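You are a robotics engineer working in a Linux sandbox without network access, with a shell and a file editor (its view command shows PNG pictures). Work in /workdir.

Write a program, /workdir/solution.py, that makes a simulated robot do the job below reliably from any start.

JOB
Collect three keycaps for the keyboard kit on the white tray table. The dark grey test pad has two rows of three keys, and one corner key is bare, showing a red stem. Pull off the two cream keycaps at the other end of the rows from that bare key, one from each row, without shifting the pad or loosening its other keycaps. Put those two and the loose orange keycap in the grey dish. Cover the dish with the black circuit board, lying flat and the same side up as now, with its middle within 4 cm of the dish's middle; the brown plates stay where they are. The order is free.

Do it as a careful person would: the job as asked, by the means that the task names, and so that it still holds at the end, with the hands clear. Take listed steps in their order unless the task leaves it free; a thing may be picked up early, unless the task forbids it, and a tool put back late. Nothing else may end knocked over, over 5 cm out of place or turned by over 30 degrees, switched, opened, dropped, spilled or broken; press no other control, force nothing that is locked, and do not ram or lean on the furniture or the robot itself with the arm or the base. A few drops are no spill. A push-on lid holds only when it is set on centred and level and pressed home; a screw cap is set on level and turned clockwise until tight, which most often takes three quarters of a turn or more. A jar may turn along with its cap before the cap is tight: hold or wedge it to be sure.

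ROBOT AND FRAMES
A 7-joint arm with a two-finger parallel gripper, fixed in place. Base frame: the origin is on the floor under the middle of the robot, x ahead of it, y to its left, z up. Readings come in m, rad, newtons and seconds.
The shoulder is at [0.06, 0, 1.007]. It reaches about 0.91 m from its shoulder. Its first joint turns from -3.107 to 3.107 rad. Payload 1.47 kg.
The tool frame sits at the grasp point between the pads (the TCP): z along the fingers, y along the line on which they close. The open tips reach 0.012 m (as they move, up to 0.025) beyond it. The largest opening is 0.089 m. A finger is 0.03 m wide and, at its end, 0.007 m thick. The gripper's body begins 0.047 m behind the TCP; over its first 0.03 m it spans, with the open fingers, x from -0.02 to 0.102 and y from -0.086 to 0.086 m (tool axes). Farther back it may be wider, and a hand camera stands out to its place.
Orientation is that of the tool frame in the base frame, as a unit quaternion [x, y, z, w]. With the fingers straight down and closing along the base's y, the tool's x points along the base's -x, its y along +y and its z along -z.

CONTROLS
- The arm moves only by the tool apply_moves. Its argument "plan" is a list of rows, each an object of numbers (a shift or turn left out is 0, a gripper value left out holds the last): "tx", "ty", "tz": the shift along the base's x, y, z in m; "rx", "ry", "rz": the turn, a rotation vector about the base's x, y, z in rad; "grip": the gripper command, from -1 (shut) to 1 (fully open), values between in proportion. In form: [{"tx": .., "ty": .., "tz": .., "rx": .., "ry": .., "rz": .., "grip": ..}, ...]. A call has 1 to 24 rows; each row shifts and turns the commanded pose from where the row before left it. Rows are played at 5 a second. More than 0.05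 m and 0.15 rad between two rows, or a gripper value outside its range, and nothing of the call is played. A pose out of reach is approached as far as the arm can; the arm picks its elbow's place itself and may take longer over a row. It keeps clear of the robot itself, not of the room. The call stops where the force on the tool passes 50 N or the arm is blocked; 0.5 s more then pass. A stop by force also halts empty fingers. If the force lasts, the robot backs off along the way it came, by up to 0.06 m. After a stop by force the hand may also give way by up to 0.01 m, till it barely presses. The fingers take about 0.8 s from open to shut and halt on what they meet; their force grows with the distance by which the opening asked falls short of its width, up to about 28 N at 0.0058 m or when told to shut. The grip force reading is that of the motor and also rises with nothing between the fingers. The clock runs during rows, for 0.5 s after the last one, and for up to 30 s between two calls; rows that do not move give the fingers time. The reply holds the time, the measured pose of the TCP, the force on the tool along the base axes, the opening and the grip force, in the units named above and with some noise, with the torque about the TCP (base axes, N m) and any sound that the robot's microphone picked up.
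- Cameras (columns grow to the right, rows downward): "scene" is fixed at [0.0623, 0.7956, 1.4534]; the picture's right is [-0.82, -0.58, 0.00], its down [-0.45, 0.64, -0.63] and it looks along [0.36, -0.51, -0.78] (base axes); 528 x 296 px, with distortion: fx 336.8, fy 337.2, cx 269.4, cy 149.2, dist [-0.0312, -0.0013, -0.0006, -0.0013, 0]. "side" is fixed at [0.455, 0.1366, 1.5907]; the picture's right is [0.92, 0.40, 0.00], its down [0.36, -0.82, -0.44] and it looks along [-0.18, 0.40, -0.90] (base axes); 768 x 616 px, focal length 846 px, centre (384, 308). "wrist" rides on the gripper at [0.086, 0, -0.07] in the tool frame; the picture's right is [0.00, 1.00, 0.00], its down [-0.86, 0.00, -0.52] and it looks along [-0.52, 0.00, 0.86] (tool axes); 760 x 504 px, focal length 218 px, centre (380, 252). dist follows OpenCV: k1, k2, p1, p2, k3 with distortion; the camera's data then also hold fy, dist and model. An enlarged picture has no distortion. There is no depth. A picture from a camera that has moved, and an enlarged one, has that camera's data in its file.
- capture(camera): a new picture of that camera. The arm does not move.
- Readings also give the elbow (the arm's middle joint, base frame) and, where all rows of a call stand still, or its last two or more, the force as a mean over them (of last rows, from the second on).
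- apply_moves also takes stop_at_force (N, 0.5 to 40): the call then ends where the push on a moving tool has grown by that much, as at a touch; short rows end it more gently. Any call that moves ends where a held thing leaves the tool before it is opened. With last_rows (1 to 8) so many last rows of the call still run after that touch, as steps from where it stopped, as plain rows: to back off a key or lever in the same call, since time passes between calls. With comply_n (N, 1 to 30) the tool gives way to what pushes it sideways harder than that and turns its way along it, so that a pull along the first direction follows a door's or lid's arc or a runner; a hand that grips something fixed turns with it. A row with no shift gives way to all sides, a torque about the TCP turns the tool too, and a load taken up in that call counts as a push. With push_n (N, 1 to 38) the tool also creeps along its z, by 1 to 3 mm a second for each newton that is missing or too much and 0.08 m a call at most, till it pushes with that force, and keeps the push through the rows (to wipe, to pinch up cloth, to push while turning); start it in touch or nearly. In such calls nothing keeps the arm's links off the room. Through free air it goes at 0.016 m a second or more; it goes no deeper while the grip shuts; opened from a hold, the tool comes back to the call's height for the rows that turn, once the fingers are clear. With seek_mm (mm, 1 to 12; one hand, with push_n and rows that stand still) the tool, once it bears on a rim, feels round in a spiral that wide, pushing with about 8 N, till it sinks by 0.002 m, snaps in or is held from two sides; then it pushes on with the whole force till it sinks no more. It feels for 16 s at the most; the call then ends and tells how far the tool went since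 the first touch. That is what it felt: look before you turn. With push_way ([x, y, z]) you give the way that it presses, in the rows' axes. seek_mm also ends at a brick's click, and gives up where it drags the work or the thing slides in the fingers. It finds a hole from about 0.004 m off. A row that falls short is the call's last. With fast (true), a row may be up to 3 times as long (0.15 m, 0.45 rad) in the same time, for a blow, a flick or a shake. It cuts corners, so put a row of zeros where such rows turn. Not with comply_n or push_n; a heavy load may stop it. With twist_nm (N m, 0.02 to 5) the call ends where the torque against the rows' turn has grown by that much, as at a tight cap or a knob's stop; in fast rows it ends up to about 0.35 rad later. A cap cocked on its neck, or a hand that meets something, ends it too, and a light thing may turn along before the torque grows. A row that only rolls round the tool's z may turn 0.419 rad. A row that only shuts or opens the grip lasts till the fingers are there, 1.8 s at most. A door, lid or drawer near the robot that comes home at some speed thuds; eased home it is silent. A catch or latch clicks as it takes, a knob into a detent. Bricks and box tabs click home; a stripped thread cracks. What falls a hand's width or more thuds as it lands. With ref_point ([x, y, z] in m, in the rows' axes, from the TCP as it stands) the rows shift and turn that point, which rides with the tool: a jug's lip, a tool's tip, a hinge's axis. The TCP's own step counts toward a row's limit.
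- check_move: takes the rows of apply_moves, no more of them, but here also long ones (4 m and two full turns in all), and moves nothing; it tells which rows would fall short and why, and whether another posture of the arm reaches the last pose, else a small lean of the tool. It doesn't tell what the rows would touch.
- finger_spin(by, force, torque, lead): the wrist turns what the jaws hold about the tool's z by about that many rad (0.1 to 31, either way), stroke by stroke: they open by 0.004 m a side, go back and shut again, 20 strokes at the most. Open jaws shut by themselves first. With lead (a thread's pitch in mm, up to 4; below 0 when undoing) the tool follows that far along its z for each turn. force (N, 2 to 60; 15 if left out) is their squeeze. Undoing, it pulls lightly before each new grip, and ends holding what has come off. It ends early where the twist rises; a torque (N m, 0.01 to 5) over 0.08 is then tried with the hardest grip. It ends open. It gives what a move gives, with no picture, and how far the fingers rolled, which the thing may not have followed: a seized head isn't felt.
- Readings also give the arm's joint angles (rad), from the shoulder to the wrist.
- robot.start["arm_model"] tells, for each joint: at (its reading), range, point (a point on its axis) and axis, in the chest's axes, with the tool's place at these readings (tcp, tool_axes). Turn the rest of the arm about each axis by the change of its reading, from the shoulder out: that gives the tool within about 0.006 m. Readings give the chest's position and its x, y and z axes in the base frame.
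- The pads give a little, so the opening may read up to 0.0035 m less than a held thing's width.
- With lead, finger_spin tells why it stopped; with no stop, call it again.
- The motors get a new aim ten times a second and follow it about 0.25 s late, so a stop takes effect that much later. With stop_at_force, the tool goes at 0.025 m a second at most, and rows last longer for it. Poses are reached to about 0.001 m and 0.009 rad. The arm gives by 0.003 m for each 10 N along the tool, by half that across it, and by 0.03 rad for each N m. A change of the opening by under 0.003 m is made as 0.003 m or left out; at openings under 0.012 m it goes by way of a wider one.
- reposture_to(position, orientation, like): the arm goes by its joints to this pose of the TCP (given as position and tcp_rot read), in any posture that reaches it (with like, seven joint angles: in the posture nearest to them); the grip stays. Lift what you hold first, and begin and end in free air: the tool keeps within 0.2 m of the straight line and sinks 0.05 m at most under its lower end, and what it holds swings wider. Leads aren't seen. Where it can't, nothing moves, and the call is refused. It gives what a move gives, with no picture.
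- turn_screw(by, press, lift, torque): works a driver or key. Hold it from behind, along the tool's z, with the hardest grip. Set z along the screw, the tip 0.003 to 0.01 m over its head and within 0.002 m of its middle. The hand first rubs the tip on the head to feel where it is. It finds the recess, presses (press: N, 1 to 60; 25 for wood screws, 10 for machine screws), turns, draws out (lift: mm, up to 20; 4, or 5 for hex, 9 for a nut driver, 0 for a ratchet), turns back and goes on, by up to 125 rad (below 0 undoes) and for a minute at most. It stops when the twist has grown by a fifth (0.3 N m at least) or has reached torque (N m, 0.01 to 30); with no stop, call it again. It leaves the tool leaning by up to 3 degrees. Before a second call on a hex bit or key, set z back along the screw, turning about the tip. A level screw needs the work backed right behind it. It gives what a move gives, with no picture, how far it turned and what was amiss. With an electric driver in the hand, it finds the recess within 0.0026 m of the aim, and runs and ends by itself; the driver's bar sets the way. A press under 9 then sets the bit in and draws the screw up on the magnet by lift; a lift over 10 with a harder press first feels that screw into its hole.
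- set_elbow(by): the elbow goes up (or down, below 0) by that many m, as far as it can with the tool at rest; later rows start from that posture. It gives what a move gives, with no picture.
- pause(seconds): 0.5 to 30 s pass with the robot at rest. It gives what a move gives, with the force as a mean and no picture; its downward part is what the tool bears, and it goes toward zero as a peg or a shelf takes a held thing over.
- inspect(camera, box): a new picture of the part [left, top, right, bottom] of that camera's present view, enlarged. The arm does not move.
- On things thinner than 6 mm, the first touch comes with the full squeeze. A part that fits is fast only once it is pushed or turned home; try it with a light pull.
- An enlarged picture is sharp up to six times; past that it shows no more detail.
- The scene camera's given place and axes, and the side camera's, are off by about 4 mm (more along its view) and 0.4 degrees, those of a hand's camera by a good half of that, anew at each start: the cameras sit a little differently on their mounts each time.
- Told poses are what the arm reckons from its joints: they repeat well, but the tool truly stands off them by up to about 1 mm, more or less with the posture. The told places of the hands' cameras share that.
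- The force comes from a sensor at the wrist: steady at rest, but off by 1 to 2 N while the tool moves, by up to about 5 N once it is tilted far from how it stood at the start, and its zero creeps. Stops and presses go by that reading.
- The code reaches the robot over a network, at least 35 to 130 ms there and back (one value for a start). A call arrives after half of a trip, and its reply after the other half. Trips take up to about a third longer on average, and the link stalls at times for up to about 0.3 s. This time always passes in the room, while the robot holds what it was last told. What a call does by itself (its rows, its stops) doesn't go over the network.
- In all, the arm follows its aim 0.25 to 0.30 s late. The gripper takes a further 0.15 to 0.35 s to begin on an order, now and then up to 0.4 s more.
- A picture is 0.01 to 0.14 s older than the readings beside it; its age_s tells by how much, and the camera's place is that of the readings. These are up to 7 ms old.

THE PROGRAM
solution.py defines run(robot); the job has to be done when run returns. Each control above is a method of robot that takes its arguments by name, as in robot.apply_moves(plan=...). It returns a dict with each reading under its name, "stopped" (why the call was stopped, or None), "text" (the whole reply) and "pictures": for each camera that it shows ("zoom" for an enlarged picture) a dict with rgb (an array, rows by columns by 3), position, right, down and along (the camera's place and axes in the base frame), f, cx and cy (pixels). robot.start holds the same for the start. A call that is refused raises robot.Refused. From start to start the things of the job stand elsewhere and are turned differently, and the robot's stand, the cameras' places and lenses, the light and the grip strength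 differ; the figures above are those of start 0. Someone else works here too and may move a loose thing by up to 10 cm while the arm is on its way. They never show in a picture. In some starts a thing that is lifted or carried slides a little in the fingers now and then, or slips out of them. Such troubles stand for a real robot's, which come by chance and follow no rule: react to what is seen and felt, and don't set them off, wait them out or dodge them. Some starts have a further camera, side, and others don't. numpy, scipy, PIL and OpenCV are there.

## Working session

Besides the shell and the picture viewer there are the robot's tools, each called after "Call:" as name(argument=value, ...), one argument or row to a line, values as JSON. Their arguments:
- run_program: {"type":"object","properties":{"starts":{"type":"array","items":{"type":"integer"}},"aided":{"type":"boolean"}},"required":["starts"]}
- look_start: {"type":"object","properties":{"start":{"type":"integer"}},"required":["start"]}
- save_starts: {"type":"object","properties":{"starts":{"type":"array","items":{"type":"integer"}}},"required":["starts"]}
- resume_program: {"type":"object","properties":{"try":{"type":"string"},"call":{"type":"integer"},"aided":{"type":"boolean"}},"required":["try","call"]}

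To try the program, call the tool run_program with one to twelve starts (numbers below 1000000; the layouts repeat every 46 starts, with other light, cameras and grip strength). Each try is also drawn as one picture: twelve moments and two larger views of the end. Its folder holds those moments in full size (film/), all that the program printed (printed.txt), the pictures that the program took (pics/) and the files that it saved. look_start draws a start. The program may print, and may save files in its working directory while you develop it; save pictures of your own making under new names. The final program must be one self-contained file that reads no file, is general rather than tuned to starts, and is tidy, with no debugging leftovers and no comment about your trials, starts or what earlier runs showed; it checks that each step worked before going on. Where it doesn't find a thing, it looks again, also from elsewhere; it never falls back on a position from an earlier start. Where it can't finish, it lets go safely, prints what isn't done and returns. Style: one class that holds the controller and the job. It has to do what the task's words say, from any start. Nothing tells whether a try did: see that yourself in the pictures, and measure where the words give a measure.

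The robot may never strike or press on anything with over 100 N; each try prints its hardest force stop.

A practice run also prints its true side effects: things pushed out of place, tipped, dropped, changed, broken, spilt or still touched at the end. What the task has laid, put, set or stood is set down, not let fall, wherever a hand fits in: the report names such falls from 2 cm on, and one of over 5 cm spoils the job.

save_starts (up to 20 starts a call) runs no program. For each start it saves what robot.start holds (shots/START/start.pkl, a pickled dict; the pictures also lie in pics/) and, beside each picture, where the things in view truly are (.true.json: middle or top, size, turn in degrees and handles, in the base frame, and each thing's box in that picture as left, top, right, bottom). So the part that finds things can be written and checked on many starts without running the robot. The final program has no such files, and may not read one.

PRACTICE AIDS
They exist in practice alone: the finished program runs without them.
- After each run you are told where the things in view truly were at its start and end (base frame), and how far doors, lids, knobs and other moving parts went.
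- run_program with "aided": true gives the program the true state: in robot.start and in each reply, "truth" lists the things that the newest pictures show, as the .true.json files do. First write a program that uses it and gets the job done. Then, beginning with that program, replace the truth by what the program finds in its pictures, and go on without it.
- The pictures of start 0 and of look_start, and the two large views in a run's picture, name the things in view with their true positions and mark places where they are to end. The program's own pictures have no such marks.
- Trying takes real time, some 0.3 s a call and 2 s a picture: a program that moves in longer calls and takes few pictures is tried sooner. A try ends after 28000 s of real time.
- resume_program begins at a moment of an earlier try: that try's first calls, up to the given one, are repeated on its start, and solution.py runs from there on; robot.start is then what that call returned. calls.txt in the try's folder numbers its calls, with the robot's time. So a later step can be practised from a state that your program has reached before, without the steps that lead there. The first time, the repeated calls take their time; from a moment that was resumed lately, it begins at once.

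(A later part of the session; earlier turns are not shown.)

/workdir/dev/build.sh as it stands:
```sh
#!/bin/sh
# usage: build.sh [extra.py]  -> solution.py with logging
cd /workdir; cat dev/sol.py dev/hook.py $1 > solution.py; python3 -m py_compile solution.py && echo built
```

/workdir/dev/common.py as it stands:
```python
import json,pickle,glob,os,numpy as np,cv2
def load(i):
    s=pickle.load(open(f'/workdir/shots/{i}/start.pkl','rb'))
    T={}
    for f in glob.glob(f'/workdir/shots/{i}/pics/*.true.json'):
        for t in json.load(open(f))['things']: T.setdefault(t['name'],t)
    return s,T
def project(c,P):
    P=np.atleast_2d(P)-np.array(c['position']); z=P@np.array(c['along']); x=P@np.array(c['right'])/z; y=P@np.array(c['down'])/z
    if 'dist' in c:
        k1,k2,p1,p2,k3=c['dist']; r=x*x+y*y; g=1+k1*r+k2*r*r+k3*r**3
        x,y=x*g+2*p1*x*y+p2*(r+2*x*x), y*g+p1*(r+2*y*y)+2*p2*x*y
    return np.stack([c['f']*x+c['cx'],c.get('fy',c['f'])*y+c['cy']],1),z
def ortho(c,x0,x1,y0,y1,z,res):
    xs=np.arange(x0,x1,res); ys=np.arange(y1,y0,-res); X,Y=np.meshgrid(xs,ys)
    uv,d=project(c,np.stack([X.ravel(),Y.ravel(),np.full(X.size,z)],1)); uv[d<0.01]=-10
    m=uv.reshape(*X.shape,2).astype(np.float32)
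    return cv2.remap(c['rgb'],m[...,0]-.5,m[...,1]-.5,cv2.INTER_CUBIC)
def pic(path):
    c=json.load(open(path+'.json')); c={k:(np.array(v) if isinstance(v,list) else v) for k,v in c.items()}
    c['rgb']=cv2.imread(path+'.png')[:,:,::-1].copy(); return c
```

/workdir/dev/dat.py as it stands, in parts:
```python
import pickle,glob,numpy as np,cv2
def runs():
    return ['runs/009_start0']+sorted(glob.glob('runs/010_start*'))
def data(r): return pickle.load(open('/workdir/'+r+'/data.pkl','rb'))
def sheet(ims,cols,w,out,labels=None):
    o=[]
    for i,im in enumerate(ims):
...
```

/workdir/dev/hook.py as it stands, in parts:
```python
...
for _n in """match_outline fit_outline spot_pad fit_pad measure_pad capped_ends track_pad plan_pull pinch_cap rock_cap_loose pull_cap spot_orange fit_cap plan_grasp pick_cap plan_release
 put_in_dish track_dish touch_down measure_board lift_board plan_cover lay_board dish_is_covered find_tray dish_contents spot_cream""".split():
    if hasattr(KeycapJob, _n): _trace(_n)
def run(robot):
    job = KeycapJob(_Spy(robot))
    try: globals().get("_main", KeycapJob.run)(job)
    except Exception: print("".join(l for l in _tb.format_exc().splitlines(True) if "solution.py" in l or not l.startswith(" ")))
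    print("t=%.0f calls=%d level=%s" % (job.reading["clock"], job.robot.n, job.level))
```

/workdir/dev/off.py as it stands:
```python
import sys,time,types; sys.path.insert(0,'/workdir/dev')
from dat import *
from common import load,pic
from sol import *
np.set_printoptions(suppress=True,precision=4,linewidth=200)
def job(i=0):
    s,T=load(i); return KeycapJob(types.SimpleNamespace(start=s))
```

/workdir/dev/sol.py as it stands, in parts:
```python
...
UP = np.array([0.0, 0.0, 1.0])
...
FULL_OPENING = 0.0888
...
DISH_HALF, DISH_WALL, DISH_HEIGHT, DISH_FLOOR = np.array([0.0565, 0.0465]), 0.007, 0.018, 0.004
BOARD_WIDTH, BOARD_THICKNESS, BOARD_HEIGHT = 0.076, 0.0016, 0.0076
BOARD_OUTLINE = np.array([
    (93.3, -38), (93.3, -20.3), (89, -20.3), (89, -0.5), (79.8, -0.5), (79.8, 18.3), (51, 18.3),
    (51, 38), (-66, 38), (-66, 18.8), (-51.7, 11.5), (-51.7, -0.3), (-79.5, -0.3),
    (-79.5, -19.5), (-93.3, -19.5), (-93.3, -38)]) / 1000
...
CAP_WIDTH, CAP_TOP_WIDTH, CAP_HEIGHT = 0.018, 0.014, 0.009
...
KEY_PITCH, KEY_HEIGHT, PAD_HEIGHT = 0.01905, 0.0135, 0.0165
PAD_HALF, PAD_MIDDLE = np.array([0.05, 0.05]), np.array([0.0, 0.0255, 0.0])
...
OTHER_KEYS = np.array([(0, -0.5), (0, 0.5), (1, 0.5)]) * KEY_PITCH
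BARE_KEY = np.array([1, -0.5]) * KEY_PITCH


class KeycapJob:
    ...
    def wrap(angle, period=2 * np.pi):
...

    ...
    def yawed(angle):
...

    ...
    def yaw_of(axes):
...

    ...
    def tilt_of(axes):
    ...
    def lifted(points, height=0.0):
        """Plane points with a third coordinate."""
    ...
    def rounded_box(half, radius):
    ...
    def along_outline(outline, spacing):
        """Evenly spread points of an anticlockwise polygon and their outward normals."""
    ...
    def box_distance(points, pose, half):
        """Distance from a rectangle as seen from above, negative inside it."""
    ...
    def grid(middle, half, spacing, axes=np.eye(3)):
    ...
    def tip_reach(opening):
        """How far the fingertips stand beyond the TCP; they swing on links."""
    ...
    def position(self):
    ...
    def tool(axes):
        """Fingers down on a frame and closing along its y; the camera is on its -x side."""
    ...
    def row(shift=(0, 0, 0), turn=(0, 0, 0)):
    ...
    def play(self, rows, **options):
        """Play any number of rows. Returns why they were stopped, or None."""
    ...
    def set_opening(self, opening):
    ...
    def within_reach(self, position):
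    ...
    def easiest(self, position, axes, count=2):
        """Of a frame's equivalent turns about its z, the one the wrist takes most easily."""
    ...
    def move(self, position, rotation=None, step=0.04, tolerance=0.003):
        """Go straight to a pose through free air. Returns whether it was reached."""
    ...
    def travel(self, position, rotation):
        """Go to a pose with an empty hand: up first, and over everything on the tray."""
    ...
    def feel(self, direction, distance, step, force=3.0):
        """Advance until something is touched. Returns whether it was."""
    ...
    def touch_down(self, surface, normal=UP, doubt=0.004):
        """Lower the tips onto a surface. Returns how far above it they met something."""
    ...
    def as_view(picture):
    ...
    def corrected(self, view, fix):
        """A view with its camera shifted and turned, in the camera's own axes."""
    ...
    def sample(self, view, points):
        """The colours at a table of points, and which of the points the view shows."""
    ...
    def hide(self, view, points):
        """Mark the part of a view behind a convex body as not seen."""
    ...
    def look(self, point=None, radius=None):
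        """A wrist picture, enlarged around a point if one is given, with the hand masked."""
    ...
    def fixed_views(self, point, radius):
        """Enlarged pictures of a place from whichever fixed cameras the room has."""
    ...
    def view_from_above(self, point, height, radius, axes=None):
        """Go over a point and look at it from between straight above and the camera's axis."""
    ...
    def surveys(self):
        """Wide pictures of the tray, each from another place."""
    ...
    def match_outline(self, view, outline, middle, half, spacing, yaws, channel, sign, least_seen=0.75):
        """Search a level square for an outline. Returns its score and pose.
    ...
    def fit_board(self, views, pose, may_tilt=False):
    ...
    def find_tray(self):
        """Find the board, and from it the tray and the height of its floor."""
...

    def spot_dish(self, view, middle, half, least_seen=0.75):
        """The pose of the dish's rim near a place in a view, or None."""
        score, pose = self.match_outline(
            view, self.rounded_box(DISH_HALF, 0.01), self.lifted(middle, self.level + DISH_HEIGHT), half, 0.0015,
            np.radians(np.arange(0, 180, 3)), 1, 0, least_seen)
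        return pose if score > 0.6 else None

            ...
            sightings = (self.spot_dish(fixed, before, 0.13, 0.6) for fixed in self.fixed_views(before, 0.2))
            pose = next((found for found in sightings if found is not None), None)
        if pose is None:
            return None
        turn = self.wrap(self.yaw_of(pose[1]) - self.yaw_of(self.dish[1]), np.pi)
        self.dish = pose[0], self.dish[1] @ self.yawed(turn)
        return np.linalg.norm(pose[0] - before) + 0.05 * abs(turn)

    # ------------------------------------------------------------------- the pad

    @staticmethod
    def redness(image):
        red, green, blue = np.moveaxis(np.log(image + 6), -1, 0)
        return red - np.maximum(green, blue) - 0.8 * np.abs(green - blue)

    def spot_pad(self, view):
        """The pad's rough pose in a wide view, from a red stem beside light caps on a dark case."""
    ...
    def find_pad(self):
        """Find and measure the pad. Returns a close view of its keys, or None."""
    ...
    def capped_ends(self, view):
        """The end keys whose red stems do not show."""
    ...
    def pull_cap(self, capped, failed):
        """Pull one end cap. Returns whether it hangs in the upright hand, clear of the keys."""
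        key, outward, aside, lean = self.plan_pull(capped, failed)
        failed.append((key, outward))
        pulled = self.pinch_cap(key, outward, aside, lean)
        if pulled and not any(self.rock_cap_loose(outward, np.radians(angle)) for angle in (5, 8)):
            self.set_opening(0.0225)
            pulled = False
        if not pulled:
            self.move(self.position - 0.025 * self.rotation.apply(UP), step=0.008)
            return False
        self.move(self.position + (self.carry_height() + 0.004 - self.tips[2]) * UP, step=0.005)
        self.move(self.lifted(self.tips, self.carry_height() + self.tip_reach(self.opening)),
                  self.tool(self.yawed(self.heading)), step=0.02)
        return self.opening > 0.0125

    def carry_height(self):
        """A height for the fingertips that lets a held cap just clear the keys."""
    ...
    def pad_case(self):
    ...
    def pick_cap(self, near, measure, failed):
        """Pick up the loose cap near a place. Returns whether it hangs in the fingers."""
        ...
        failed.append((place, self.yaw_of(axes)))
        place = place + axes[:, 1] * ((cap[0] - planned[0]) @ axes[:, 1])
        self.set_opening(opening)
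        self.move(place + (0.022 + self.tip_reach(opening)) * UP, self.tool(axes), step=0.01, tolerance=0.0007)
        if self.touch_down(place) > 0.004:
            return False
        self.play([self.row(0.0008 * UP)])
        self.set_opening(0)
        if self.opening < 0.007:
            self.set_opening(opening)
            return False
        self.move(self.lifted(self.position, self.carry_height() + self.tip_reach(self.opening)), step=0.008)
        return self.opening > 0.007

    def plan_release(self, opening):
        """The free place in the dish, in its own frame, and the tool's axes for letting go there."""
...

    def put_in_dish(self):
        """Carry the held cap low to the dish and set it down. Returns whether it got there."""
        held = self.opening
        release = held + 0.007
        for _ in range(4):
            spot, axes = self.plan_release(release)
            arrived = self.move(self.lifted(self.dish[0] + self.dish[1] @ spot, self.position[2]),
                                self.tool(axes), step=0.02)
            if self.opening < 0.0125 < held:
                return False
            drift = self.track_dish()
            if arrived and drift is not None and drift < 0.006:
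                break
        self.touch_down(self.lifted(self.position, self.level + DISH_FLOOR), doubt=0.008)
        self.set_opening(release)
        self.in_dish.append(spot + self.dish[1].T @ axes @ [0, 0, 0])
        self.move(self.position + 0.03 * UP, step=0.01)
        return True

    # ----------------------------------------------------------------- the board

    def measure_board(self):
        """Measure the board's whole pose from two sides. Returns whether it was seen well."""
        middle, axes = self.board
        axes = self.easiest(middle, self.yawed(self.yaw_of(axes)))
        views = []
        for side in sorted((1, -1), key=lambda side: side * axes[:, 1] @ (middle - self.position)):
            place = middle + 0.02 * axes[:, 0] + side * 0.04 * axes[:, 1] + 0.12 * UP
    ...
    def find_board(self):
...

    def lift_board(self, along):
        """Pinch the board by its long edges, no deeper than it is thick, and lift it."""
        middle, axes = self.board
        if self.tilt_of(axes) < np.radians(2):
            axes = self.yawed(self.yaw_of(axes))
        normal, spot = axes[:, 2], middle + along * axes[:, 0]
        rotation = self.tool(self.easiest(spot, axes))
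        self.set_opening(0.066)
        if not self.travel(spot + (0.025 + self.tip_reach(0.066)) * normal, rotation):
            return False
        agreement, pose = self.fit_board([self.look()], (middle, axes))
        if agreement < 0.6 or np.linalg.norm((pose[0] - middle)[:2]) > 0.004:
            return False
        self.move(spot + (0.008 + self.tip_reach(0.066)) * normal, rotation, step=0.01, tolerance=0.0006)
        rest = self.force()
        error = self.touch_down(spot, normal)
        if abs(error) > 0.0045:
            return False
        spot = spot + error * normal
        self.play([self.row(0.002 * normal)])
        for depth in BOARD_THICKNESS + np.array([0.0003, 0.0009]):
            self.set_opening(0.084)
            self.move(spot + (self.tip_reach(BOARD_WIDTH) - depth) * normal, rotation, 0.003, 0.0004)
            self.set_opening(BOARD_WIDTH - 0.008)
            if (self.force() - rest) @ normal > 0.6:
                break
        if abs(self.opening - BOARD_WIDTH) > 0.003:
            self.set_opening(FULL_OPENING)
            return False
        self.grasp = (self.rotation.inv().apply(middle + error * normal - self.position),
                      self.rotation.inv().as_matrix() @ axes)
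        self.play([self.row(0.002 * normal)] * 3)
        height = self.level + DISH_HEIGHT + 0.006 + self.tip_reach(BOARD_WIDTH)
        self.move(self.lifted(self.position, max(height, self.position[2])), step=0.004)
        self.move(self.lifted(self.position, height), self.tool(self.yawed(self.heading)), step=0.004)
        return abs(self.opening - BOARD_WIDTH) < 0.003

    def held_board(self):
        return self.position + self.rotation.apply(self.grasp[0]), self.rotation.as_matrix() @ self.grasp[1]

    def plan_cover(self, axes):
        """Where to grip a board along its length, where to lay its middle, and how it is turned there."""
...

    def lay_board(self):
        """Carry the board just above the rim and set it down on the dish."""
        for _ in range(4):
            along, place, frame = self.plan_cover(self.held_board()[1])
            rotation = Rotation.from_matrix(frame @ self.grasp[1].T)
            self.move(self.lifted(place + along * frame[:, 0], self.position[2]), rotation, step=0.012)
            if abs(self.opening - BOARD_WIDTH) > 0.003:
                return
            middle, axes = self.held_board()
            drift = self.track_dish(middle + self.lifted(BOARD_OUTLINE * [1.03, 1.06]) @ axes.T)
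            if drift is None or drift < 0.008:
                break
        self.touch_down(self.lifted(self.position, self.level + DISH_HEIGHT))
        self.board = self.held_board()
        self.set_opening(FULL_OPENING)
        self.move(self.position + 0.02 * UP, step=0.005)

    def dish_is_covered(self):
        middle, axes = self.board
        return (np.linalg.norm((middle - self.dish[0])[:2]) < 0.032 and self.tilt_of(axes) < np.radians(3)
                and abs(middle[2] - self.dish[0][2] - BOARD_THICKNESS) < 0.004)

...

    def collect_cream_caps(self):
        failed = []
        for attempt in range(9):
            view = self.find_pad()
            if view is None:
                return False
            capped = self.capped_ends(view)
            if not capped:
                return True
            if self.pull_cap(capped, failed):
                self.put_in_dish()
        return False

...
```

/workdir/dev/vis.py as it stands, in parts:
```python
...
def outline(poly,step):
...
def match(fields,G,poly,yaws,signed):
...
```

```bash
cd /workdir; cp dev/sol.py dev/sol_v2.py; python3 - <<'E'
s=open('dev/sol.py').read()
def sub(a,b,new):
    global s
    i=s.index(a); j=s.index(b,i); s=s[:i]+new+s[j:]
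sub('    def spot_dish(','    # ------------------------------------------------------------------- the pad','''    def masked(self, view, *bodies):
        """A copy of a view in which the pad and any further convex bodies count as not seen."""
        view = dict(view, clear=view["clear"].copy())
        if self.pad:
            middle, axes = self.pad_case()
            corners = self.rounded_box(PAD_HALF + 0.003, 0.004)
            bodies += (middle + np.vstack([self.lifted(corners, z) for z in (0, -PAD_HEIGHT)]) @ axes.T,)
        for body in bodies:
            self.hide(view, body)
        return view

    def board_body(self, pose):
        return pose[0] + self.lifted(BOARD_OUTLINE * [1.03, 1.08]) @ pose[1].T

    def spot_dish(self, view, middle, half, least_seen=0.75):
        """The score and the pose of the dish's rim near a place in a view."""
        return self.match_outline(
            self.masked(view, self.board_body(self.board)), self.rounded_box(DISH_HALF, 0.01),
            self.lifted(middle, self.level + DISH_HEIGHT), half, 0.0015, np.radians(np.arange(0, 180, 3)),
            1, 0, least_seen)

    def track_dish(self, views):
        """Follow the dish into the first of some views that shows it.

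        Returns how far it lies from where it was last seen, or None if none does.
        """
        middle, axes = self.dish
        for view in views:
            score, pose = max(self.spot_dish(view, middle, 0.012, 0.45), self.spot_dish(view, middle, 0.13, 0.65),
                              key=lambda match: match[0])
            if score > 0.6:
                turn = self.wrap(self.yaw_of(pose[1]) - self.yaw_of(axes), np.pi)
                self.dish = pose[0], axes @ self.yawed(turn)
                return np.linalg.norm(pose[0] - middle) + 0.05 * abs(turn)
        return None

    def views_of_dish(self):
        """Pictures that need no move, as when something is held."""
        yield self.look()
        yield from self.fixed_views(self.dish[0], 0.2)

    def dish_sightings(self):
        """Places that may hold the dish: the last one, then those that wide pictures suggest."""
        if self.dish:
            yield self.dish
        for view in self.surveys():
            score, pose = self.spot_dish(view, self.tray[0], 0.2)
            if score > 0.6:
                yield pose

    def find_dish(self):
        """Find the dish with a free hand and see what it holds. Returns whether it was found."""
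        for self.dish in self.dish_sightings():
            for _ in range(3):
                view = self.view_from_above(self.dish[0], 0.09, 0.1)
                drift = self.track_dish([view])
                if drift is None:
                    break
                if drift < 0.02:
                    self.in_dish = self.dish_contents(view)
                    return True
        return False

    def dish_contents(self, view):
        """The places of the caps in the dish, in its own frame; they are warmer in colour than it."""
        spacing = 0.0005
        places = self.grid(self.dish[0] + (DISH_FLOOR + CAP_HEIGHT - DISH_HEIGHT) * UP, 0.06, spacing, self.dish[1])
        image, seen = self.sample(view, places)
        inside = seen & (self.box_distance(places, self.dish, DISH_HALF) < -0.004)
        red, _, blue = np.moveaxis(np.log(cv2.blur(image, (5, 5)) + 8), -1, 0)
        warmth = red - blue - np.median((red - blue)[inside])
        scores = cv2.blur(np.clip(warmth, 0, 0.3) * inside, (27, 27))
        spots = []
        while scores.max() > 0.1:
            peak = places[scores > scores.max() - 0.002]
            place = peak[np.argmin(np.linalg.norm(peak - np.median(peak, 0), axis=1))]
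            spots.append(self.lifted((place - self.dish[0]) @ self.dish[1]))
            scores[np.linalg.norm(places - place, axis=-1) < 0.015] = 0
        return spots

''')
sub('    def put_in_dish(','    # ----------------------------------------------------------------- the board','''    def carry(self, place, axes):
        """Take a held cap to above a place, low unless the pad's cord and plug are in the way."""
        height = self.carry_height()
        if self.pad:
            lead = self.pad[0] + self.pad[1] @ LEAD_MIDDLE, self.pad[1]
            if self.box_distance(np.linspace(self.position, place, 30), lead, LEAD_HALF).min() < 0.015:
                height = max(height, self.level + LEAD_HEIGHT + 0.006)
        height += self.tip_reach(self.opening)
        self.move(self.lifted(self.position, height), step=0.01)
        return self.holds_cap() and self.move(self.lifted(place, height), self.tool(axes), step=0.025)

    def holds_cap(self):
        return self.opening > 0.006

    def put_in_dish(self):
        """Carry the held cap to the dish and set it down. Returns the last place of the cap."""
        release = self.opening + 0.007
        for attempt in range(5):
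            spot, axes = self.plan_release(release)
            arrived = self.carry(self.dish[0] + self.dish[1] @ spot, axes)
            if not self.holds_cap():
                return self.tips
            drift = self.track_dish(self.views_of_dish())
            if drift is None:
                self.move(self.position, self.tool(self.yawed(self.heading + np.pi)))
                drift = self.track_dish([self.look()])
            if arrived and drift is not None and drift < 0.006:
                break
        self.touch_down(self.lifted(self.position, self.level + DISH_FLOOR), doubt=0.008)
        self.set_opening(release)
        self.move(self.position + 0.03 * UP, step=0.01)
        return self.tips

''')
sub('    def lift_board(','    def held_board(','''    def lift_board(self, along):
        """Pinch the board by its long edges and lift it off the plates. Returns whether it is held.

        The hand leans a little: one finger comes down on the ledge that the plates leave along the
        straight edge, the other passes the plates and takes the stepped edge with its whole face.
        """
        middle, axes = self.board
        if self.tilt_of(axes) < np.radians(2):
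            axes = self.yawed(self.yaw_of(axes))
        lengthwise, across, normal = axes.T
        spot, lean = middle + along * lengthwise, np.radians(2)
        rotation = self.tool(self.easiest(spot, axes))
        self.set_opening(0.06)
        if not self.travel(spot + (0.025 + self.tip_reach(0.06)) * normal, rotation):
            return False
        view = self.look()
        agreement, pose = self.fit_board([view], (middle, axes))
        if agreement < 0.6 or np.linalg.norm((pose[0] - middle)[:2]) > 0.004:
            return False
        self.track_dish([view])
        self.move(spot + (0.008 + self.tip_reach(0.06)) * normal, rotation, step=0.01)
        error = self.touch_down(spot, normal)
        self.play([self.row(0.004 * normal)])
        if abs(error) > 0.0045:
            return False
        middle, spot = middle + error * normal, spot + error * normal
        rotation = Rotation.from_rotvec(-lean * lengthwise) * rotation
        tips = spot + 0.003 * across - (0.0006 + FULL_OPENING / 2 * np.tan(lean)) * normal
        self.set_opening(FULL_OPENING)
        self.move(tips + 0.005 * normal - self.tip_reach(FULL_OPENING) * rotation.apply(UP), rotation, 0.003, 0.0006)
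        if self.feel(-normal, (self.tips - tips) @ normal, 0.0008):
            return False
        self.set_opening(BOARD_WIDTH - 0.008)
        if not self.holds_board():
            self.set_opening(FULL_OPENING)
            return False
        middle = middle + ((self.tips - middle) @ across) * across
        self.grasp = self.rotation.inv().apply(middle - self.position), self.rotation.inv().as_matrix() @ axes
        rise = max(self.level + DISH_HEIGHT + 0.008 - self.tips[2], 0.006)
        self.play([self.row(rise * part * UP) for part in (0.15, 0.25, 0.3, 0.3)])
        return self.holds_board()

    def holds_board(self):
        return abs(self.opening - BOARD_WIDTH) < 0.003

''')
sub('    def lay_board(','    def dish_is_covered(','''    def lay_board(self):
        """Carry the board just above the rim and set it down on the dish."""
        for _ in range(4):
            along, place, frame = self.plan_cover(self.held_board()[1])
            rotation = Rotation.from_matrix(frame @ self.grasp[1].T)
            self.move(self.lifted(place - rotation.apply(self.grasp[0]), self.position[2]), rotation, step=0.02)
            self.board = self.held_board()
            if not self.holds_board():
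                return
            drift = self.track_dish(self.views_of_dish())
            if drift is None or drift < 0.01:
                break
        self.feel(-UP, self.tips[2] - self.level - DISH_HEIGHT + 0.006, 0.0015)
        self.board = self.held_board()
        self.set_opening(BOARD_WIDTH + 0.006)
        self.move(self.position + 0.02 * UP, step=0.005)

''')
sub('    def collect_cream_caps(','def run(robot)','''    def deliver(self):
        """Put the held cap in the dish. Returns whether the dish then holds one more."""
        before = len(self.in_dish)
        self.put_in_dish()
        return self.find_dish() and len(self.in_dish) > before

    def collect_cream_caps(self):
        failed = []
        for attempt in range(9):
            view = self.find_pad()
            if view is None:
                return False
            capped = self.capped_ends(view)
            if not capped:
                return True
            if self.pull_cap(capped, failed):
                self.deliver()
        return False

    def collect_orange_cap(self):
        failed = []
        for attempt in range(6):
            near = next((place for place in map(self.spot_orange, self.surveys()) if place is not None), None)
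            if near is None:
                return False
            if self.box_distance(near, self.dish, DISH_HALF) < 0:
                return True
            if self.pick_cap(near, self.measure_orange, failed) and self.deliver():
                return True
        return False

    def cover_dish(self):
        for attempt in range(5):
            self.grasp = None
            if not self.find_board():
                return False
            if attempt:
                self.track_dish(self.views_of_dish())
                if self.dish_is_covered():
                    return True
            if self.lift_board(self.plan_cover(self.board[1])[0]):
                self.lay_board()
        return False

    def work(self):
        """Do the steps of the job. Returns what is left undone, or None."""
        if not self.find_tray():
            return "the tray with the circuit board was not found"
        if self.find_pad() is None:
            return "the test pad was not found"
        if not self.find_dish():
            return "the dish was not found"
        if not self.collect_cream_caps():
            return "the two cream keycaps are not both off the pad"
        if not self.collect_orange_cap():
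            return "the orange keycap is not in the dish"
        if len(self.in_dish) < 3:
            return "the dish does not hold all three keycaps"
        if not self.cover_dish():
            return "the board does not lie flat on the middle of the dish"
        return None

    def withdraw(self):
        if self.level is not None:
            self.move(self.within_reach(self.lifted(self.position, max(self.level + 0.2, self.position[2]))))

    def run(self):
        undone = self.work()
        self.withdraw()
        print(f"Not done: {undone}." if undone else "Done.")


''')
s=s.replace('''BARE_KEY = np.array([1, -0.5]) * KEY_PITCH
''','''BARE_KEY = np.array([1, -0.5]) * KEY_PITCH
LEAD_MIDDLE, LEAD_HALF, LEAD_HEIGHT = np.array([0.005, 0.14, 0.0]), np.array([0.03, 0.06]), 0.052
''')
s=s.replace("return self.opening > 0.0125\n","return self.holds_cap()\n").replace("        return self.opening > 0.007\n","        return self.holds_cap()\n").replace("if self.opening < 0.007:","if not self.holds_cap():")
open('dev/sol.py','w').write(s)
h=open('dev/hook.py').read()
h=h.replace("dish_contents spot_cream","dish_contents find_dish deliver carry")
open('dev/hook.py','w').write(h)
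E
grep -n "set_opening(0.011)" dev/sol.py; sh dev/build.sh; python3 - <<'E'
import sys; sys.path.insert(0,'/workdir/dev')
from off import *
j=job(2); j.level=0.7391; j.pad=(np.array([0.5208,0.4253,0.7692]),j.yawed(0)); j.board=j.plates=(np.array([0.2865,0.518,0.7466]),j.yawed(np.radians(92.3)))
for n in '044 074 076 078 125 127 130 132 242 263'.split():
    v=j.as_view(pic('runs/023_start2/pics/%s_wrist'%n)); j.dish=(np.array([0.405,0.5,0.7571]),j.yawed(np.pi/2))
    t=time.time(); a=j.spot_dish(v,j.dish[0],0.012,0.45); b=j.spot_dish(v,j.dish[0],0.13,0.65); print(n,'%.2f %.2f'%(a[0],b[0]),b[1][0],j.track_dish([v]),np.round(j.dish_contents(v),3).tolist(),'%.1f'%(time.time()-t))
E
```

```text
758:        self.set_opening(0.011)
built
044 0.72 0.72 [0.396  0.4925 0.7571] 0.09025519085360482 [[0.013, 0.033, 0.0], [-0.002, 0.031, 0.0], [0.009, 0.018, 0.0], [-0.025, -0.034, 0.0], [-0.032, 0.005, 0.0], [-0.017, 0.007, 0.0], [0.006, -0.036, 0.0], [0.022, -0.036, 0.0], [-0.01, -0.036, 0.0], [0.039, -0.036, 0.0], [-0.047, 0.004, 0.0]] 0.9
074 0.67 0.68 [0.408  0.5    0.7571] 0.005617993877991501 [[-0.019, 0.002, 0.0], [-0.02, 0.017, 0.0], [-0.034, -0.002, 0.0], [-0.035, 0.013, 0.0], [-0.006, 0.009, 0.0], [0.027, -0.027, 0.0]] 0.8
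076 0.76 0.76 [0.4065 0.5    0.7571] 0.0015000000000000013 [[-0.043, 0.036, 0.0], [-0.045, -0.021, 0.0], [-0.045, -0.006, 0.0], [-0.046, -0.036, 0.0], [-0.046, 0.015, 0.0], [0.026, -0.023, 0.0], [-0.033, 0.005, 0.0], [-0.032, -0.013, 0.0], [-0.034, 0.024, 0.0], [-0.032, -0.029, 0.0]] 0.8
078 0.66 0.66 [0.405  0.4985 0.7571] 0.0015000000000000013 [[0.027, 0.03, 0.0], [0.013, 0.036, 0.0], [-0.042, 0.035, 0.0], [-0.046, -0.011, 0.0], [-0.046, 0.014, 0.0], [-0.046, -0.027, 0.0], [0.015, 0.021, 0.0], [-0.035, 0.001, 0.0], [-0.033, -0.034, 0.0], [0.04, 0.038, 0.0], [-0.032, -0.017, 0.0], [-0.031, 0.016, 0.0], [0.031, -0.027, 0.0]] 0.8
125 0.63 0.63 [0.405  0.5    0.7571] 0.0 [[-0.007, 0.035, 0.0], [-0.043, 0.035, 0.0], [-0.022, 0.035, 0.0], [0.008, 0.035, 0.0], [-0.046, 0.009, 0.0], [-0.045, -0.036, 0.0], [-0.046, -0.008, 0.0], [0.022, 0.004, 0.0], [0.026, -0.026, 0.0], [-0.033, 0.001, 0.0], [-0.039, -0.022, 0.0], [-0.037, 0.022, 0.0]] 0.7
127 0.91 0.91 [0.408  0.5    0.7571] 0.0030000000000000027 [[-0.041, 0.033, 0.0], [0.03, -0.025, 0.0], [0.029, 0.003, 0.0], [-0.046, 0.013, 0.0], [-0.046, -0.004, 0.0], [-0.046, -0.02, 0.0], [-0.046, -0.035, 0.0], [-0.032, 0.004, 0.0], [-0.032, -0.012, 0.0], [-0.033, 0.02, 0.0], [-0.032, -0.027, 0.0]] 0.7
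130 0.60 0.60 [0.4065 0.4985 0.7571] None [[-0.007, 0.035, 0.0], [-0.043, 0.036, 0.0], [-0.022, 0.035, 0.0], [0.008, 0.036, 0.0], [-0.046, 0.01, 0.0], [-0.046, -0.006, 0.0], [0.025, -0.025, 0.0], [0.022, 0.002, 0.0], [-0.046, -0.029, 0.0], [-0.033, 0.002, 0.0], [-0.037, 0.022, 0.0]] 0.7
132 0.90 0.90 [0.408  0.5    0.7571] 0.0030000000000000027 [[-0.046, -0.025, 0.0], [0.03, -0.025, 0.0], [-0.046, 0.019, 0.0], [0.028, 0.001, 0.0], [-0.046, -0.003, 0.0], [-0.04, 0.033, 0.0], [-0.031, 0.0, 0.0], [-0.035, -0.014, 0.0], [-0.046, -0.04, 0.0], [-0.032, -0.033, 0.0], [-0.031, 0.016, 0.0]] 0.7
242 0.65 0.65 [0.4065 0.5015 0.7571] 0.002121320343559605 [[-0.035, 0.011, 0.0], [-0.036, -0.005, 0.0], [0.029, -0.016, 0.0], [0.029, 0.012, 0.0], [-0.033, 0.026, 0.0], [-0.039, -0.02, 0.0], [-0.046, -0.034, 0.0], [-0.047, 0.019, 0.0], [-0.049, 0.004, 0.0], [-0.044, 0.036, 0.0], [-0.051, -0.011, 0.0], [-0.025, -0.015, 0.0], [-0.03, 0.04, 0.0], [0.022, -0.029, 0.0]] 0.7
263 0.80 0.80 [0.405  0.5    0.7571] 0.0 [[0.028, -0.019, 0.0], [-0.046, -0.019, 0.0], [0.027, 0.009, 0.0], [-0.046, -0.003, 0.0], [-0.046, 0.015, 0.0], [-0.046, -0.034, 0.0], [-0.046, 0.03, 0.0], [-0.033, 0.006, 0.0], [-0.033, 0.022, 0.0], [-0.033, -0.011, 0.0], [-0.033, -0.027, 0.0]] 0.8
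```

```bash
cd /workdir; python3 - <<'E'
import sys; sys.path.insert(0,'/workdir/dev')
from off import *
j=job(2); j.level=0.74
out=[];lab=[]
for n in '044_wrist 074_wrist 078_wrist 125_wrist 127_wrist 242_wrist 234_zoom 103_wrist'.split():
    v=j.corrected(j.as_view(pic('runs/023_start2/pics/%s'%n)),np.array([-0.0011, -0.0006, -0.0003, 0.0009, -0.0034, -0.0011]))
    sp=0.0005; g=j.grid(np.array([0.405,0.5,0.758]),0.085,sp); im,_=j.sample(v,g); im=np.ascontiguousarray(np.clip(im*1.4,0,255).astype(np.uint8))
    P=(j.rounded_box(DISH_HALF[::-1],0.01)/sp+im.shape[0]//2).astype(np.int32)
    for p in P: cv2.circle(im,tuple(map(int,p)),1,(0,255,0),-1)
    out.append(im); lab.append(n)
sheet(out,4,340,'dev/m.png',lab)
E
```

```text
(no output)
```

View /workdir/dev/m.png

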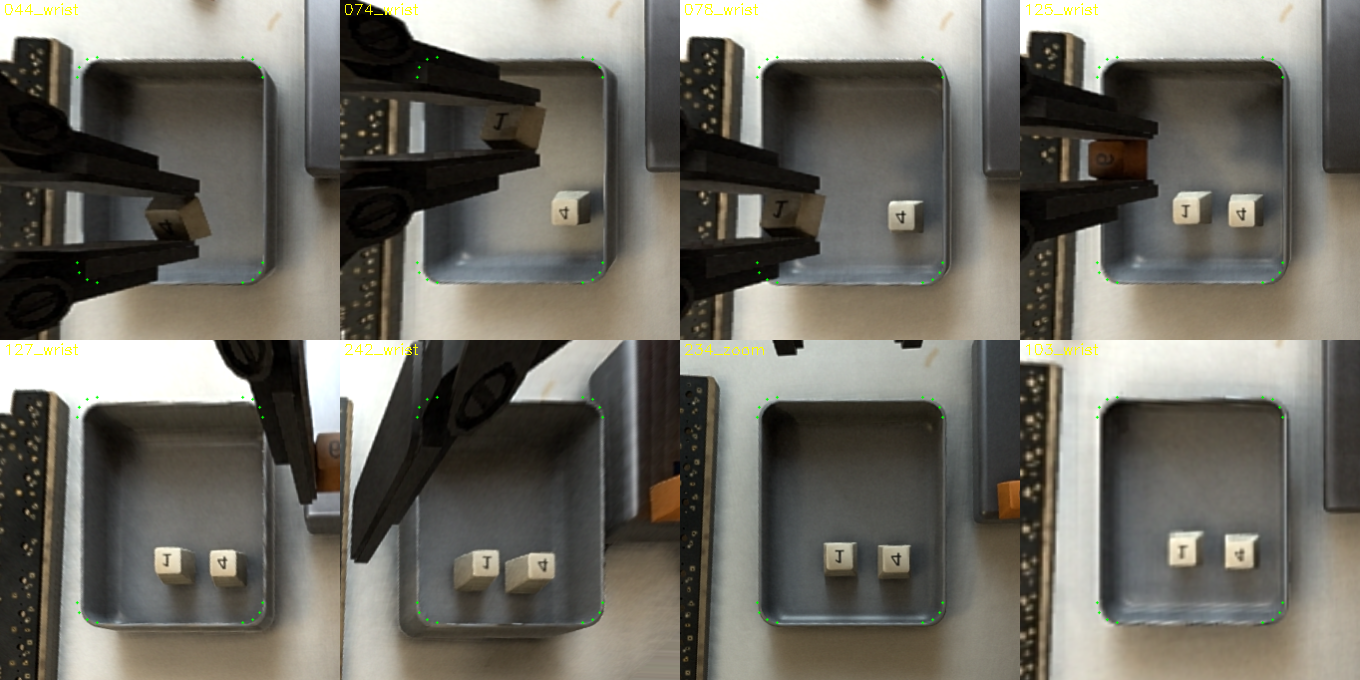

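```bash
cd /workdir; cat > dev/ed.py <<'E'
class Ed:
    def __init__(e,p='/workdir/dev/sol.py'): e.p=p; e.s=open(p).read()
    def sub(e,a,b,new):
        i=e.s.index(a); j=e.s.index(b,i+1); e.s=e.s[:i]+new+e.s[j:]
    def rep(e,a,new):
        assert e.s.count(a)==1,(a,e.s.count(a)); e.s=e.s.replace(a,new)
    def save(e): open(e.p,'w').write(e.s)
E
python3 - <<'E'
import sys; sys.path.insert(0,'/workdir/dev')
from ed import Ed
e=Ed()
e.sub('    def match_outline(','        best = (-1.0, None)','''    def edge_field(self, view, places, channel):
        """The way from dark to light at a table of places as complex numbers, and where it is seen."""
        image, seen = self.sample(view, places)
        shade = cv2.GaussianBlur(np.log(image[..., channel] + 10), (0, 0), 0.7)
        slope = (cv2.Sobel(shade, -1, 1, 0) + 1j * cv2.Sobel(shade, -1, 0, 1)) / 8
        seen = cv2.erode(seen.astype(np.float32), np.ones((5, 5), np.uint8))
        return slope / np.hypot(np.abs(slope), 0.08) * seen, seen

    def match_outline(self, view, outline, middle, half, spacing, yaws, channel, sign, least_seen=0.75, depth=0.0):
        """Search a level square for an outline. Returns its score and pose.

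        The sign is 1 for a shape darker than its ground and -1 for a lighter one. The sides of a
        shape with a depth show their lower edges where they face the camera.
        """
        points, normals = self.along_outline(outline, spacing / 2)
        radius = int(np.linalg.norm(outline, axis=1).max() / spacing) + 2
        places = self.grid(middle, half + radius * spacing, spacing)
        slope, seen = self.edge_field(view, places, channel)
        slope *= sign
        if depth:
            lower = sign * self.edge_field(view, places - depth * UP, channel)[0] * seen
            to_camera = (view["position"] - places)[..., :2] @ [1, -1j]
            slope = slope * ((slope * to_camera).real < 0) + lower * ((lower * to_camera).real >= 0)
        fields = [slope.real.astype(np.float32), slope.imag.astype(np.float32), seen]
''')
e.rep("facing = (normals @ [1, 1j] * np.exp(1j * yaw)) ** (1 if sign else 2)","facing = normals @ [1, 1j] * np.exp(1j * yaw)")
e.rep("            1, 0, least_seen)","            0, 1, least_seen, DISH_HEIGHT)")
e.rep("np.array([0.0565, 0.0465]), 0.007","np.array([0.057, 0.047]), 0.007")
e.sub('    def dish_contents(','        spots = []','''    def dish_contents(self, view):
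        """The places of the caps in the dish, in its own frame; they are lighter than its floor."""
        places = self.grid(self.dish[0] + (DISH_FLOOR + CAP_HEIGHT - DISH_HEIGHT) * UP, 0.06, 0.0005, self.dish[1])
        image, seen = self.sample(view, places)
        inside = seen & (self.box_distance(places, self.dish, DISH_HALF) < -0.003)
        shade = np.log(cv2.blur(image[..., 0], (3, 3)) + 8)
        shade = cv2.morphologyEx(np.where(inside, shade, np.median(shade[inside])), cv2.MORPH_CLOSE, np.ones((7, 7)))
        lighter = shade - cv2.morphologyEx(shade, cv2.MORPH_OPEN, np.ones((81, 81)))
        scores = cv2.blur(cv2.morphologyEx(lighter, cv2.MORPH_OPEN, np.ones((15, 15))), (25, 25))
        self.last_scores = []
''')
e.rep("        while scores.max() > 0.1:\n","        while scores.max() > 0.25:\n            self.last_scores.append(round(float(scores.max()), 2))\n")
e.rep("scores > scores.max() - 0.002","scores > scores.max() - 0.01")
e.save()
E
python3 - <<'E'
import sys; sys.path.insert(0,'/workdir/dev')
from off import *
j=job(2); j.level=0.7391; j.pad=(np.array([0.5208,0.4253,0.7692]),j.yawed(0)); j.board=j.plates=(np.array([0.2865,0.518,0.7466]),j.yawed(np.radians(92.3)))
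for n in '044 074 076 078 125 127 130 132 242 263 234z 103'.split():
    v=j.as_view(pic('runs/023_start2/pics/%s'%(n[:3]+('_zoom' if 'z' in n else '_wrist')))); j.dish=(np.array([0.405,0.5,0.7571]),j.yawed(np.pi/2))
    t=time.time(); a=j.spot_dish(v,j.dish[0],0.012,0.45); b=j.spot_dish(v,j.dish[0],0.13,0.65); d=j.track_dish([v]); j.dish_contents(v); print(n,'%.2f %.2f'%(a[0],b[0]),b[1][0],d and round(d,4),j.last_scores)
print(data(runs()[1]).keys())
E
```

```text
044 0.47 0.47 [0.4095 0.503  0.7571] None [1.31, 1.26, 1.14, 1.14, 1.14, 1.13, 1.11, 1.09, 1.07, 1.01, 1.01, 0.99, 0.99, 0.99, 0.79, 0.77, 0.73, 0.7, 0.7, 0.53, 0.5, 0.48, 0.46, 0.46, 0.46, 0.42, 0.42, 0.38, 0.37, 0.36, 0.36, 0.34, 0.33, 0.33, 0.33, 0.33, 0.3, 0.29, 0.27, 0.27]
074 0.50 0.49 [0.4095 0.4985 0.7571] None [1.36, 1.34, 1.26, 1.25, 1.25, 1.2, 1.18, 1.06, 0.92, 0.9, 0.88, 0.84, 0.65, 0.63, 0.62, 0.56, 0.56, 0.56, 0.56, 0.46, 0.46, 0.45, 0.43, 0.43, 0.42, 0.42, 0.41, 0.39, 0.39, 0.38, 0.37, 0.36, 0.36, 0.36, 0.35, 0.35, 0.33, 0.32, 0.31, 0.31, 0.3]
076 0.51 0.51 [0.408  0.497  0.7571] None [1.42, 1.33, 1.22, 1.08, 1.07, 1.03, 0.97, 0.88, 0.83, 0.81, 0.74, 0.74, 0.74, 0.72, 0.67, 0.65, 0.62, 0.49, 0.49, 0.44, 0.42, 0.36, 0.35, 0.32, 0.31, 0.29]
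078 0.43 0.43 [0.4065 0.4985 0.7571] None [1.23, 1.21, 1.21, 1.18, 1.18, 1.16, 1.1, 1.08, 1.08, 1.08, 0.98, 0.89, 0.72, 0.71, 0.65, 0.59, 0.54, 0.49, 0.46, 0.43, 0.43, 0.43, 0.4, 0.32, 0.31, 0.26]
125 0.50 0.50 [0.408  0.497  0.7571] None [1.27, 1.22, 1.19, 1.17, 1.14, 1.02, 0.98, 0.92, 0.88, 0.81, 0.79, 0.79, 0.69, 0.69, 0.62, 0.61, 0.55, 0.53, 0.44, 0.43, 0.41, 0.41, 0.41, 0.4, 0.37, 0.37, 0.34, 0.32, 0.31, 0.31, 0.31, 0.28, 0.26]
127 0.60 0.60 [0.411  0.5045 0.7571] None [1.09, 1.03, 0.93, 0.88, 0.83, 0.6, 0.51, 0.5, 0.49, 0.47, 0.47, 0.47, 0.47, 0.47, 0.42, 0.38, 0.34, 0.31, 0.28, 0.28, 0.28, 0.28, 0.25, 0.25]
130 0.50 0.50 [0.408  0.497  0.7571] None [1.26, 1.21, 1.18, 1.17, 1.15, 0.95, 0.94, 0.93, 0.8, 0.79, 0.75, 0.74, 0.74, 0.67, 0.56, 0.56, 0.52, 0.46, 0.44, 0.42, 0.41, 0.41, 0.4, 0.4, 0.39, 0.37, 0.34, 0.31, 0.3, 0.28, 0.27, 0.26]
132 0.61 0.61 [0.411  0.5045 0.7571] 0.0075 [1.2, 1.1, 1.06, 0.95, 0.93, 0.89, 0.71, 0.64, 0.58, 0.55, 0.55, 0.48, 0.47, 0.47, 0.47, 0.47, 0.44, 0.41, 0.41, 0.41, 0.29, 0.28]
242 0.54 0.54 [0.4095 0.503  0.7571] None [1.42, 1.09, 0.98, 0.98, 0.93, 0.9, 0.88, 0.84, 0.79, 0.78, 0.78, 0.7, 0.47, 0.45, 0.4, 0.35, 0.34, 0.33, 0.33, 0.31, 0.29]
263 0.69 0.69 [0.4095 0.503  0.7571] 0.0054 [1.07, 1.0, 0.84, 0.84, 0.73, 0.67, 0.66, 0.65, 0.64, 0.6, 0.59, 0.42, 0.36, 0.31, 0.26]
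234z 0.65 0.65 [0.408  0.503  0.7571] 0.0042 [1.39, 1.27, 1.15, 0.89, 0.82, 0.73, 0.61, 0.57, 0.49, 0.48, 0.44, 0.44, 0.43, 0.43, 0.41, 0.41, 0.4, 0.39, 0.36, 0.31, 0.31, 0.29, 0.28]
103 0.54 0.54 [0.4035 0.5    0.7571] None [1.16, 1.03, 0.96, 0.89, 0.73, 0.71, 0.59, 0.52, 0.52, 0.52, 0.52, 0.49, 0.4, 0.38, 0.37, 0.33, 0.3, 0.27, 0.27, 0.26]
dict_keys(['survey0', 'survey1', 'keys0', 'keys1', 'keys2', 'keys3', 'orange0', 'orange1', 'dish0', 'board0', 'wide', 'board1'])
```

```bash
cd /workdir; python3 - <<'E'
import sys; sys.path.insert(0,'/workdir/dev')
from off import *
j=job(2); j.level=0.74
import matplotlib; matplotlib.use('Agg'); import matplotlib.pyplot as plt
f,ax=plt.subplots(4,4,figsize=(14,8))
for r,n in enumerate('127_wrist 078_wrist 234_zoom 103_wrist'.split()):
    v=j.corrected(j.as_view(pic('runs/023_start2/pics/%s'%n)),np.array([-0.0011, -0.0006, -0.0003, 0.0009, -0.0034, -0.0011]))
    for c,(d,h) in enumerate((((1,0),.0475),((-1,0),.0475),((0,1),.0575),((0,-1),.0575))):
        d=np.array(d+(0,)); t=np.cross(UP,d); o=np.arange(-12,12,.25)
        fac=(v['position']-np.array([0.405,0.5,0])-h*d)@d>0
        g=np.array([0.405,0.5,0.74 if fac else 0.758])+(h+o[None,:,None]/1000)*d+np.array([-.02,0,.02])[:,None,None]*t
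        im,_=j.sample(v,g); ax[r,c].plot(o,np.log(im[...,0]+10).T); ax[r,c].set_title('%s %s %s'%(n,d[:2],fac),fontsize=8); ax[r,c].grid()
plt.tight_layout(); plt.savefig('dev/m.png',dpi=80)
E
```

```text
Traceback (most recent call last):
  File "<stdin>", line 4, in <module>
ModuleNotFoundError: No module named 'matplotlib'
```

View /workdir/dev/m.png

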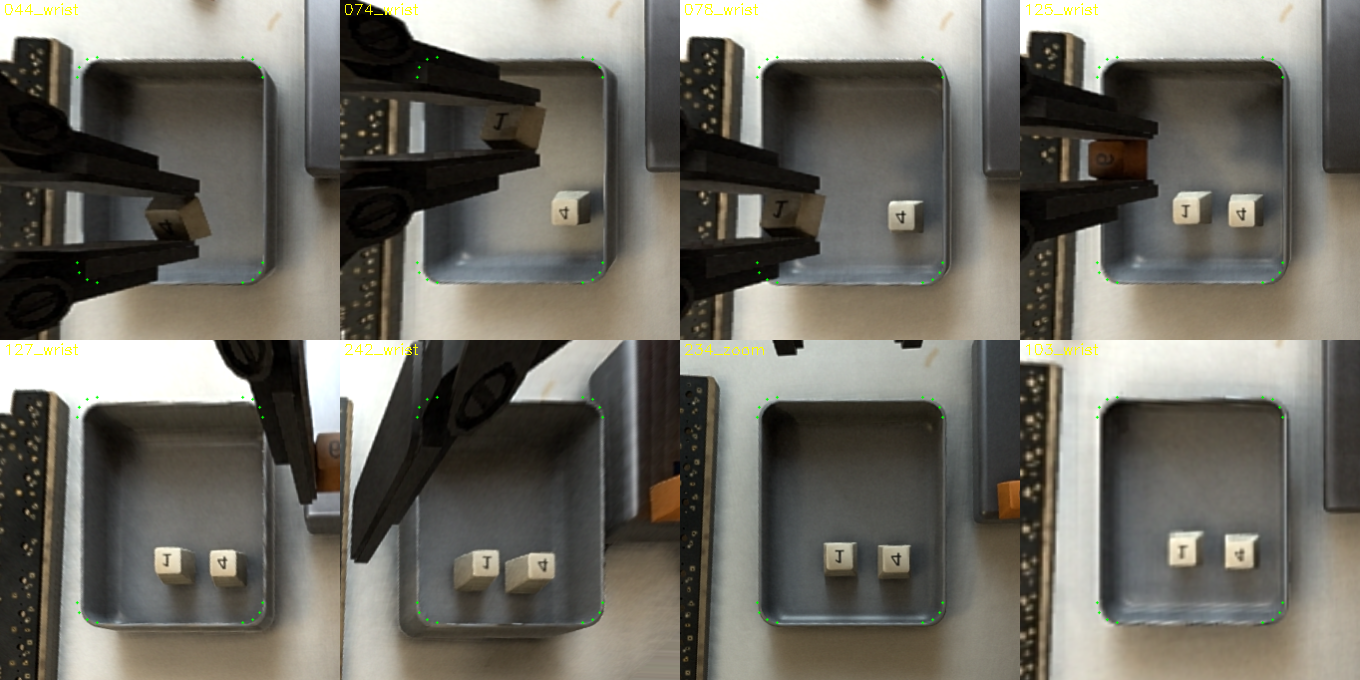

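```bash
cd /workdir; python3 - <<'E'
import sys; sys.path.insert(0,'/workdir/dev')
from off import *
j=job(2); j.level=0.74
print(' '*24,np.arange(-10,7))
for r,n in enumerate('127_wrist 078_wrist 234_zoom 103_wrist'.split()):
    v=j.corrected(j.as_view(pic('runs/023_start2/pics/%s'%n)),np.array([-0.0011, -0.0006, -0.0003, 0.0009, -0.0034, -0.0011]))
    for c,(d,h) in enumerate((((1,0),.0475),((-1,0),.0475),((0,1),.0575),((0,-1),.0575))):
        d=np.array(d+(0,)); t=np.cross(UP,d); o=np.arange(-10,7.)
        fac=(v['position']-np.array([0.405,0.5,0])-h*d)@d>0
        g=np.array([0.405,0.5,0.74 if fac else 0.758])+(h+o[None,:,None]/1000)*d+np.array([-.01,0,.01])[:,None,None]*t
        im,_=j.sample(v,g); print(n,'%2d %2d %5s'%(*d[:2],fac),im[...,0].mean(0).astype(int))
E
```

```text
                         [-10  -9  -8  -7  -6  -5  -4  -3  -2  -1   0   1   2   3   4   5   6]
127_wrist  1  0  True [69 68 67 74 78 52 38 37 44 57 52 48 51 54 59 64 67]
127_wrist -1  0 False [ 36  37  38  39  40  44  74 112 143 141 136 131 127 122 114  86  50]
127_wrist  0  1  True [65 65 64 63 63 80 97 73 56 61 76 67 69 72 78 81 84]
127_wrist  0 -1 False [ 44  46  49  49  46  64 101 158 194 186 183 184 184 184 185 185 186]
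078_wrist  1  0  True [53 51 51 50 51 60 68 51 38 50 61 49 53 57 61 64 69]
078_wrist -1  0 False [27 28 28 27 25 22 22 23 21 20 21 21 21 21 22 22 21]
078_wrist  0  1 False [81 84 83 84 84 79 78 79 79 89 78 77 82 84 87 90 91]
078_wrist  0 -1 False [ 33  36  39  41  42  44  51  86 127 155 156 157 160 162 164 165 166]
234_zoom  1  0 False [48 48 49 48 46 44 42 42 46 56 59 46 47 49 52 55 58]
234_zoom -1  0 False [ 31  27  24  22  24  28  31  51  72 100 103 104 105 108 109 111 112]
234_zoom  0  1 False [49 50 50 49 49 56 77 83 61 71 70 44 47 51 55 58 62]
234_zoom  0 -1 False [ 25  27  28  30  32  33  34  65 117 118 119 121 123 125 127 128 129]
103_wrist  1  0  True [ 74  73  74  74  76  76  71  62  66 106  52  48  54  59  62  65  67]
103_wrist -1  0 False [ 41  36  33  32  34  33  37  49 116 167 155 149 145 147 148 149 151]
103_wrist  0  1 False [ 91  86  85  84  80  75  77  81  94 106  72  76  82  85  85  86  87]
103_wrist  0 -1 False [ 56  53  49  46  46  39  34  53  97 126 139 139 140 142 142 143 146]
```

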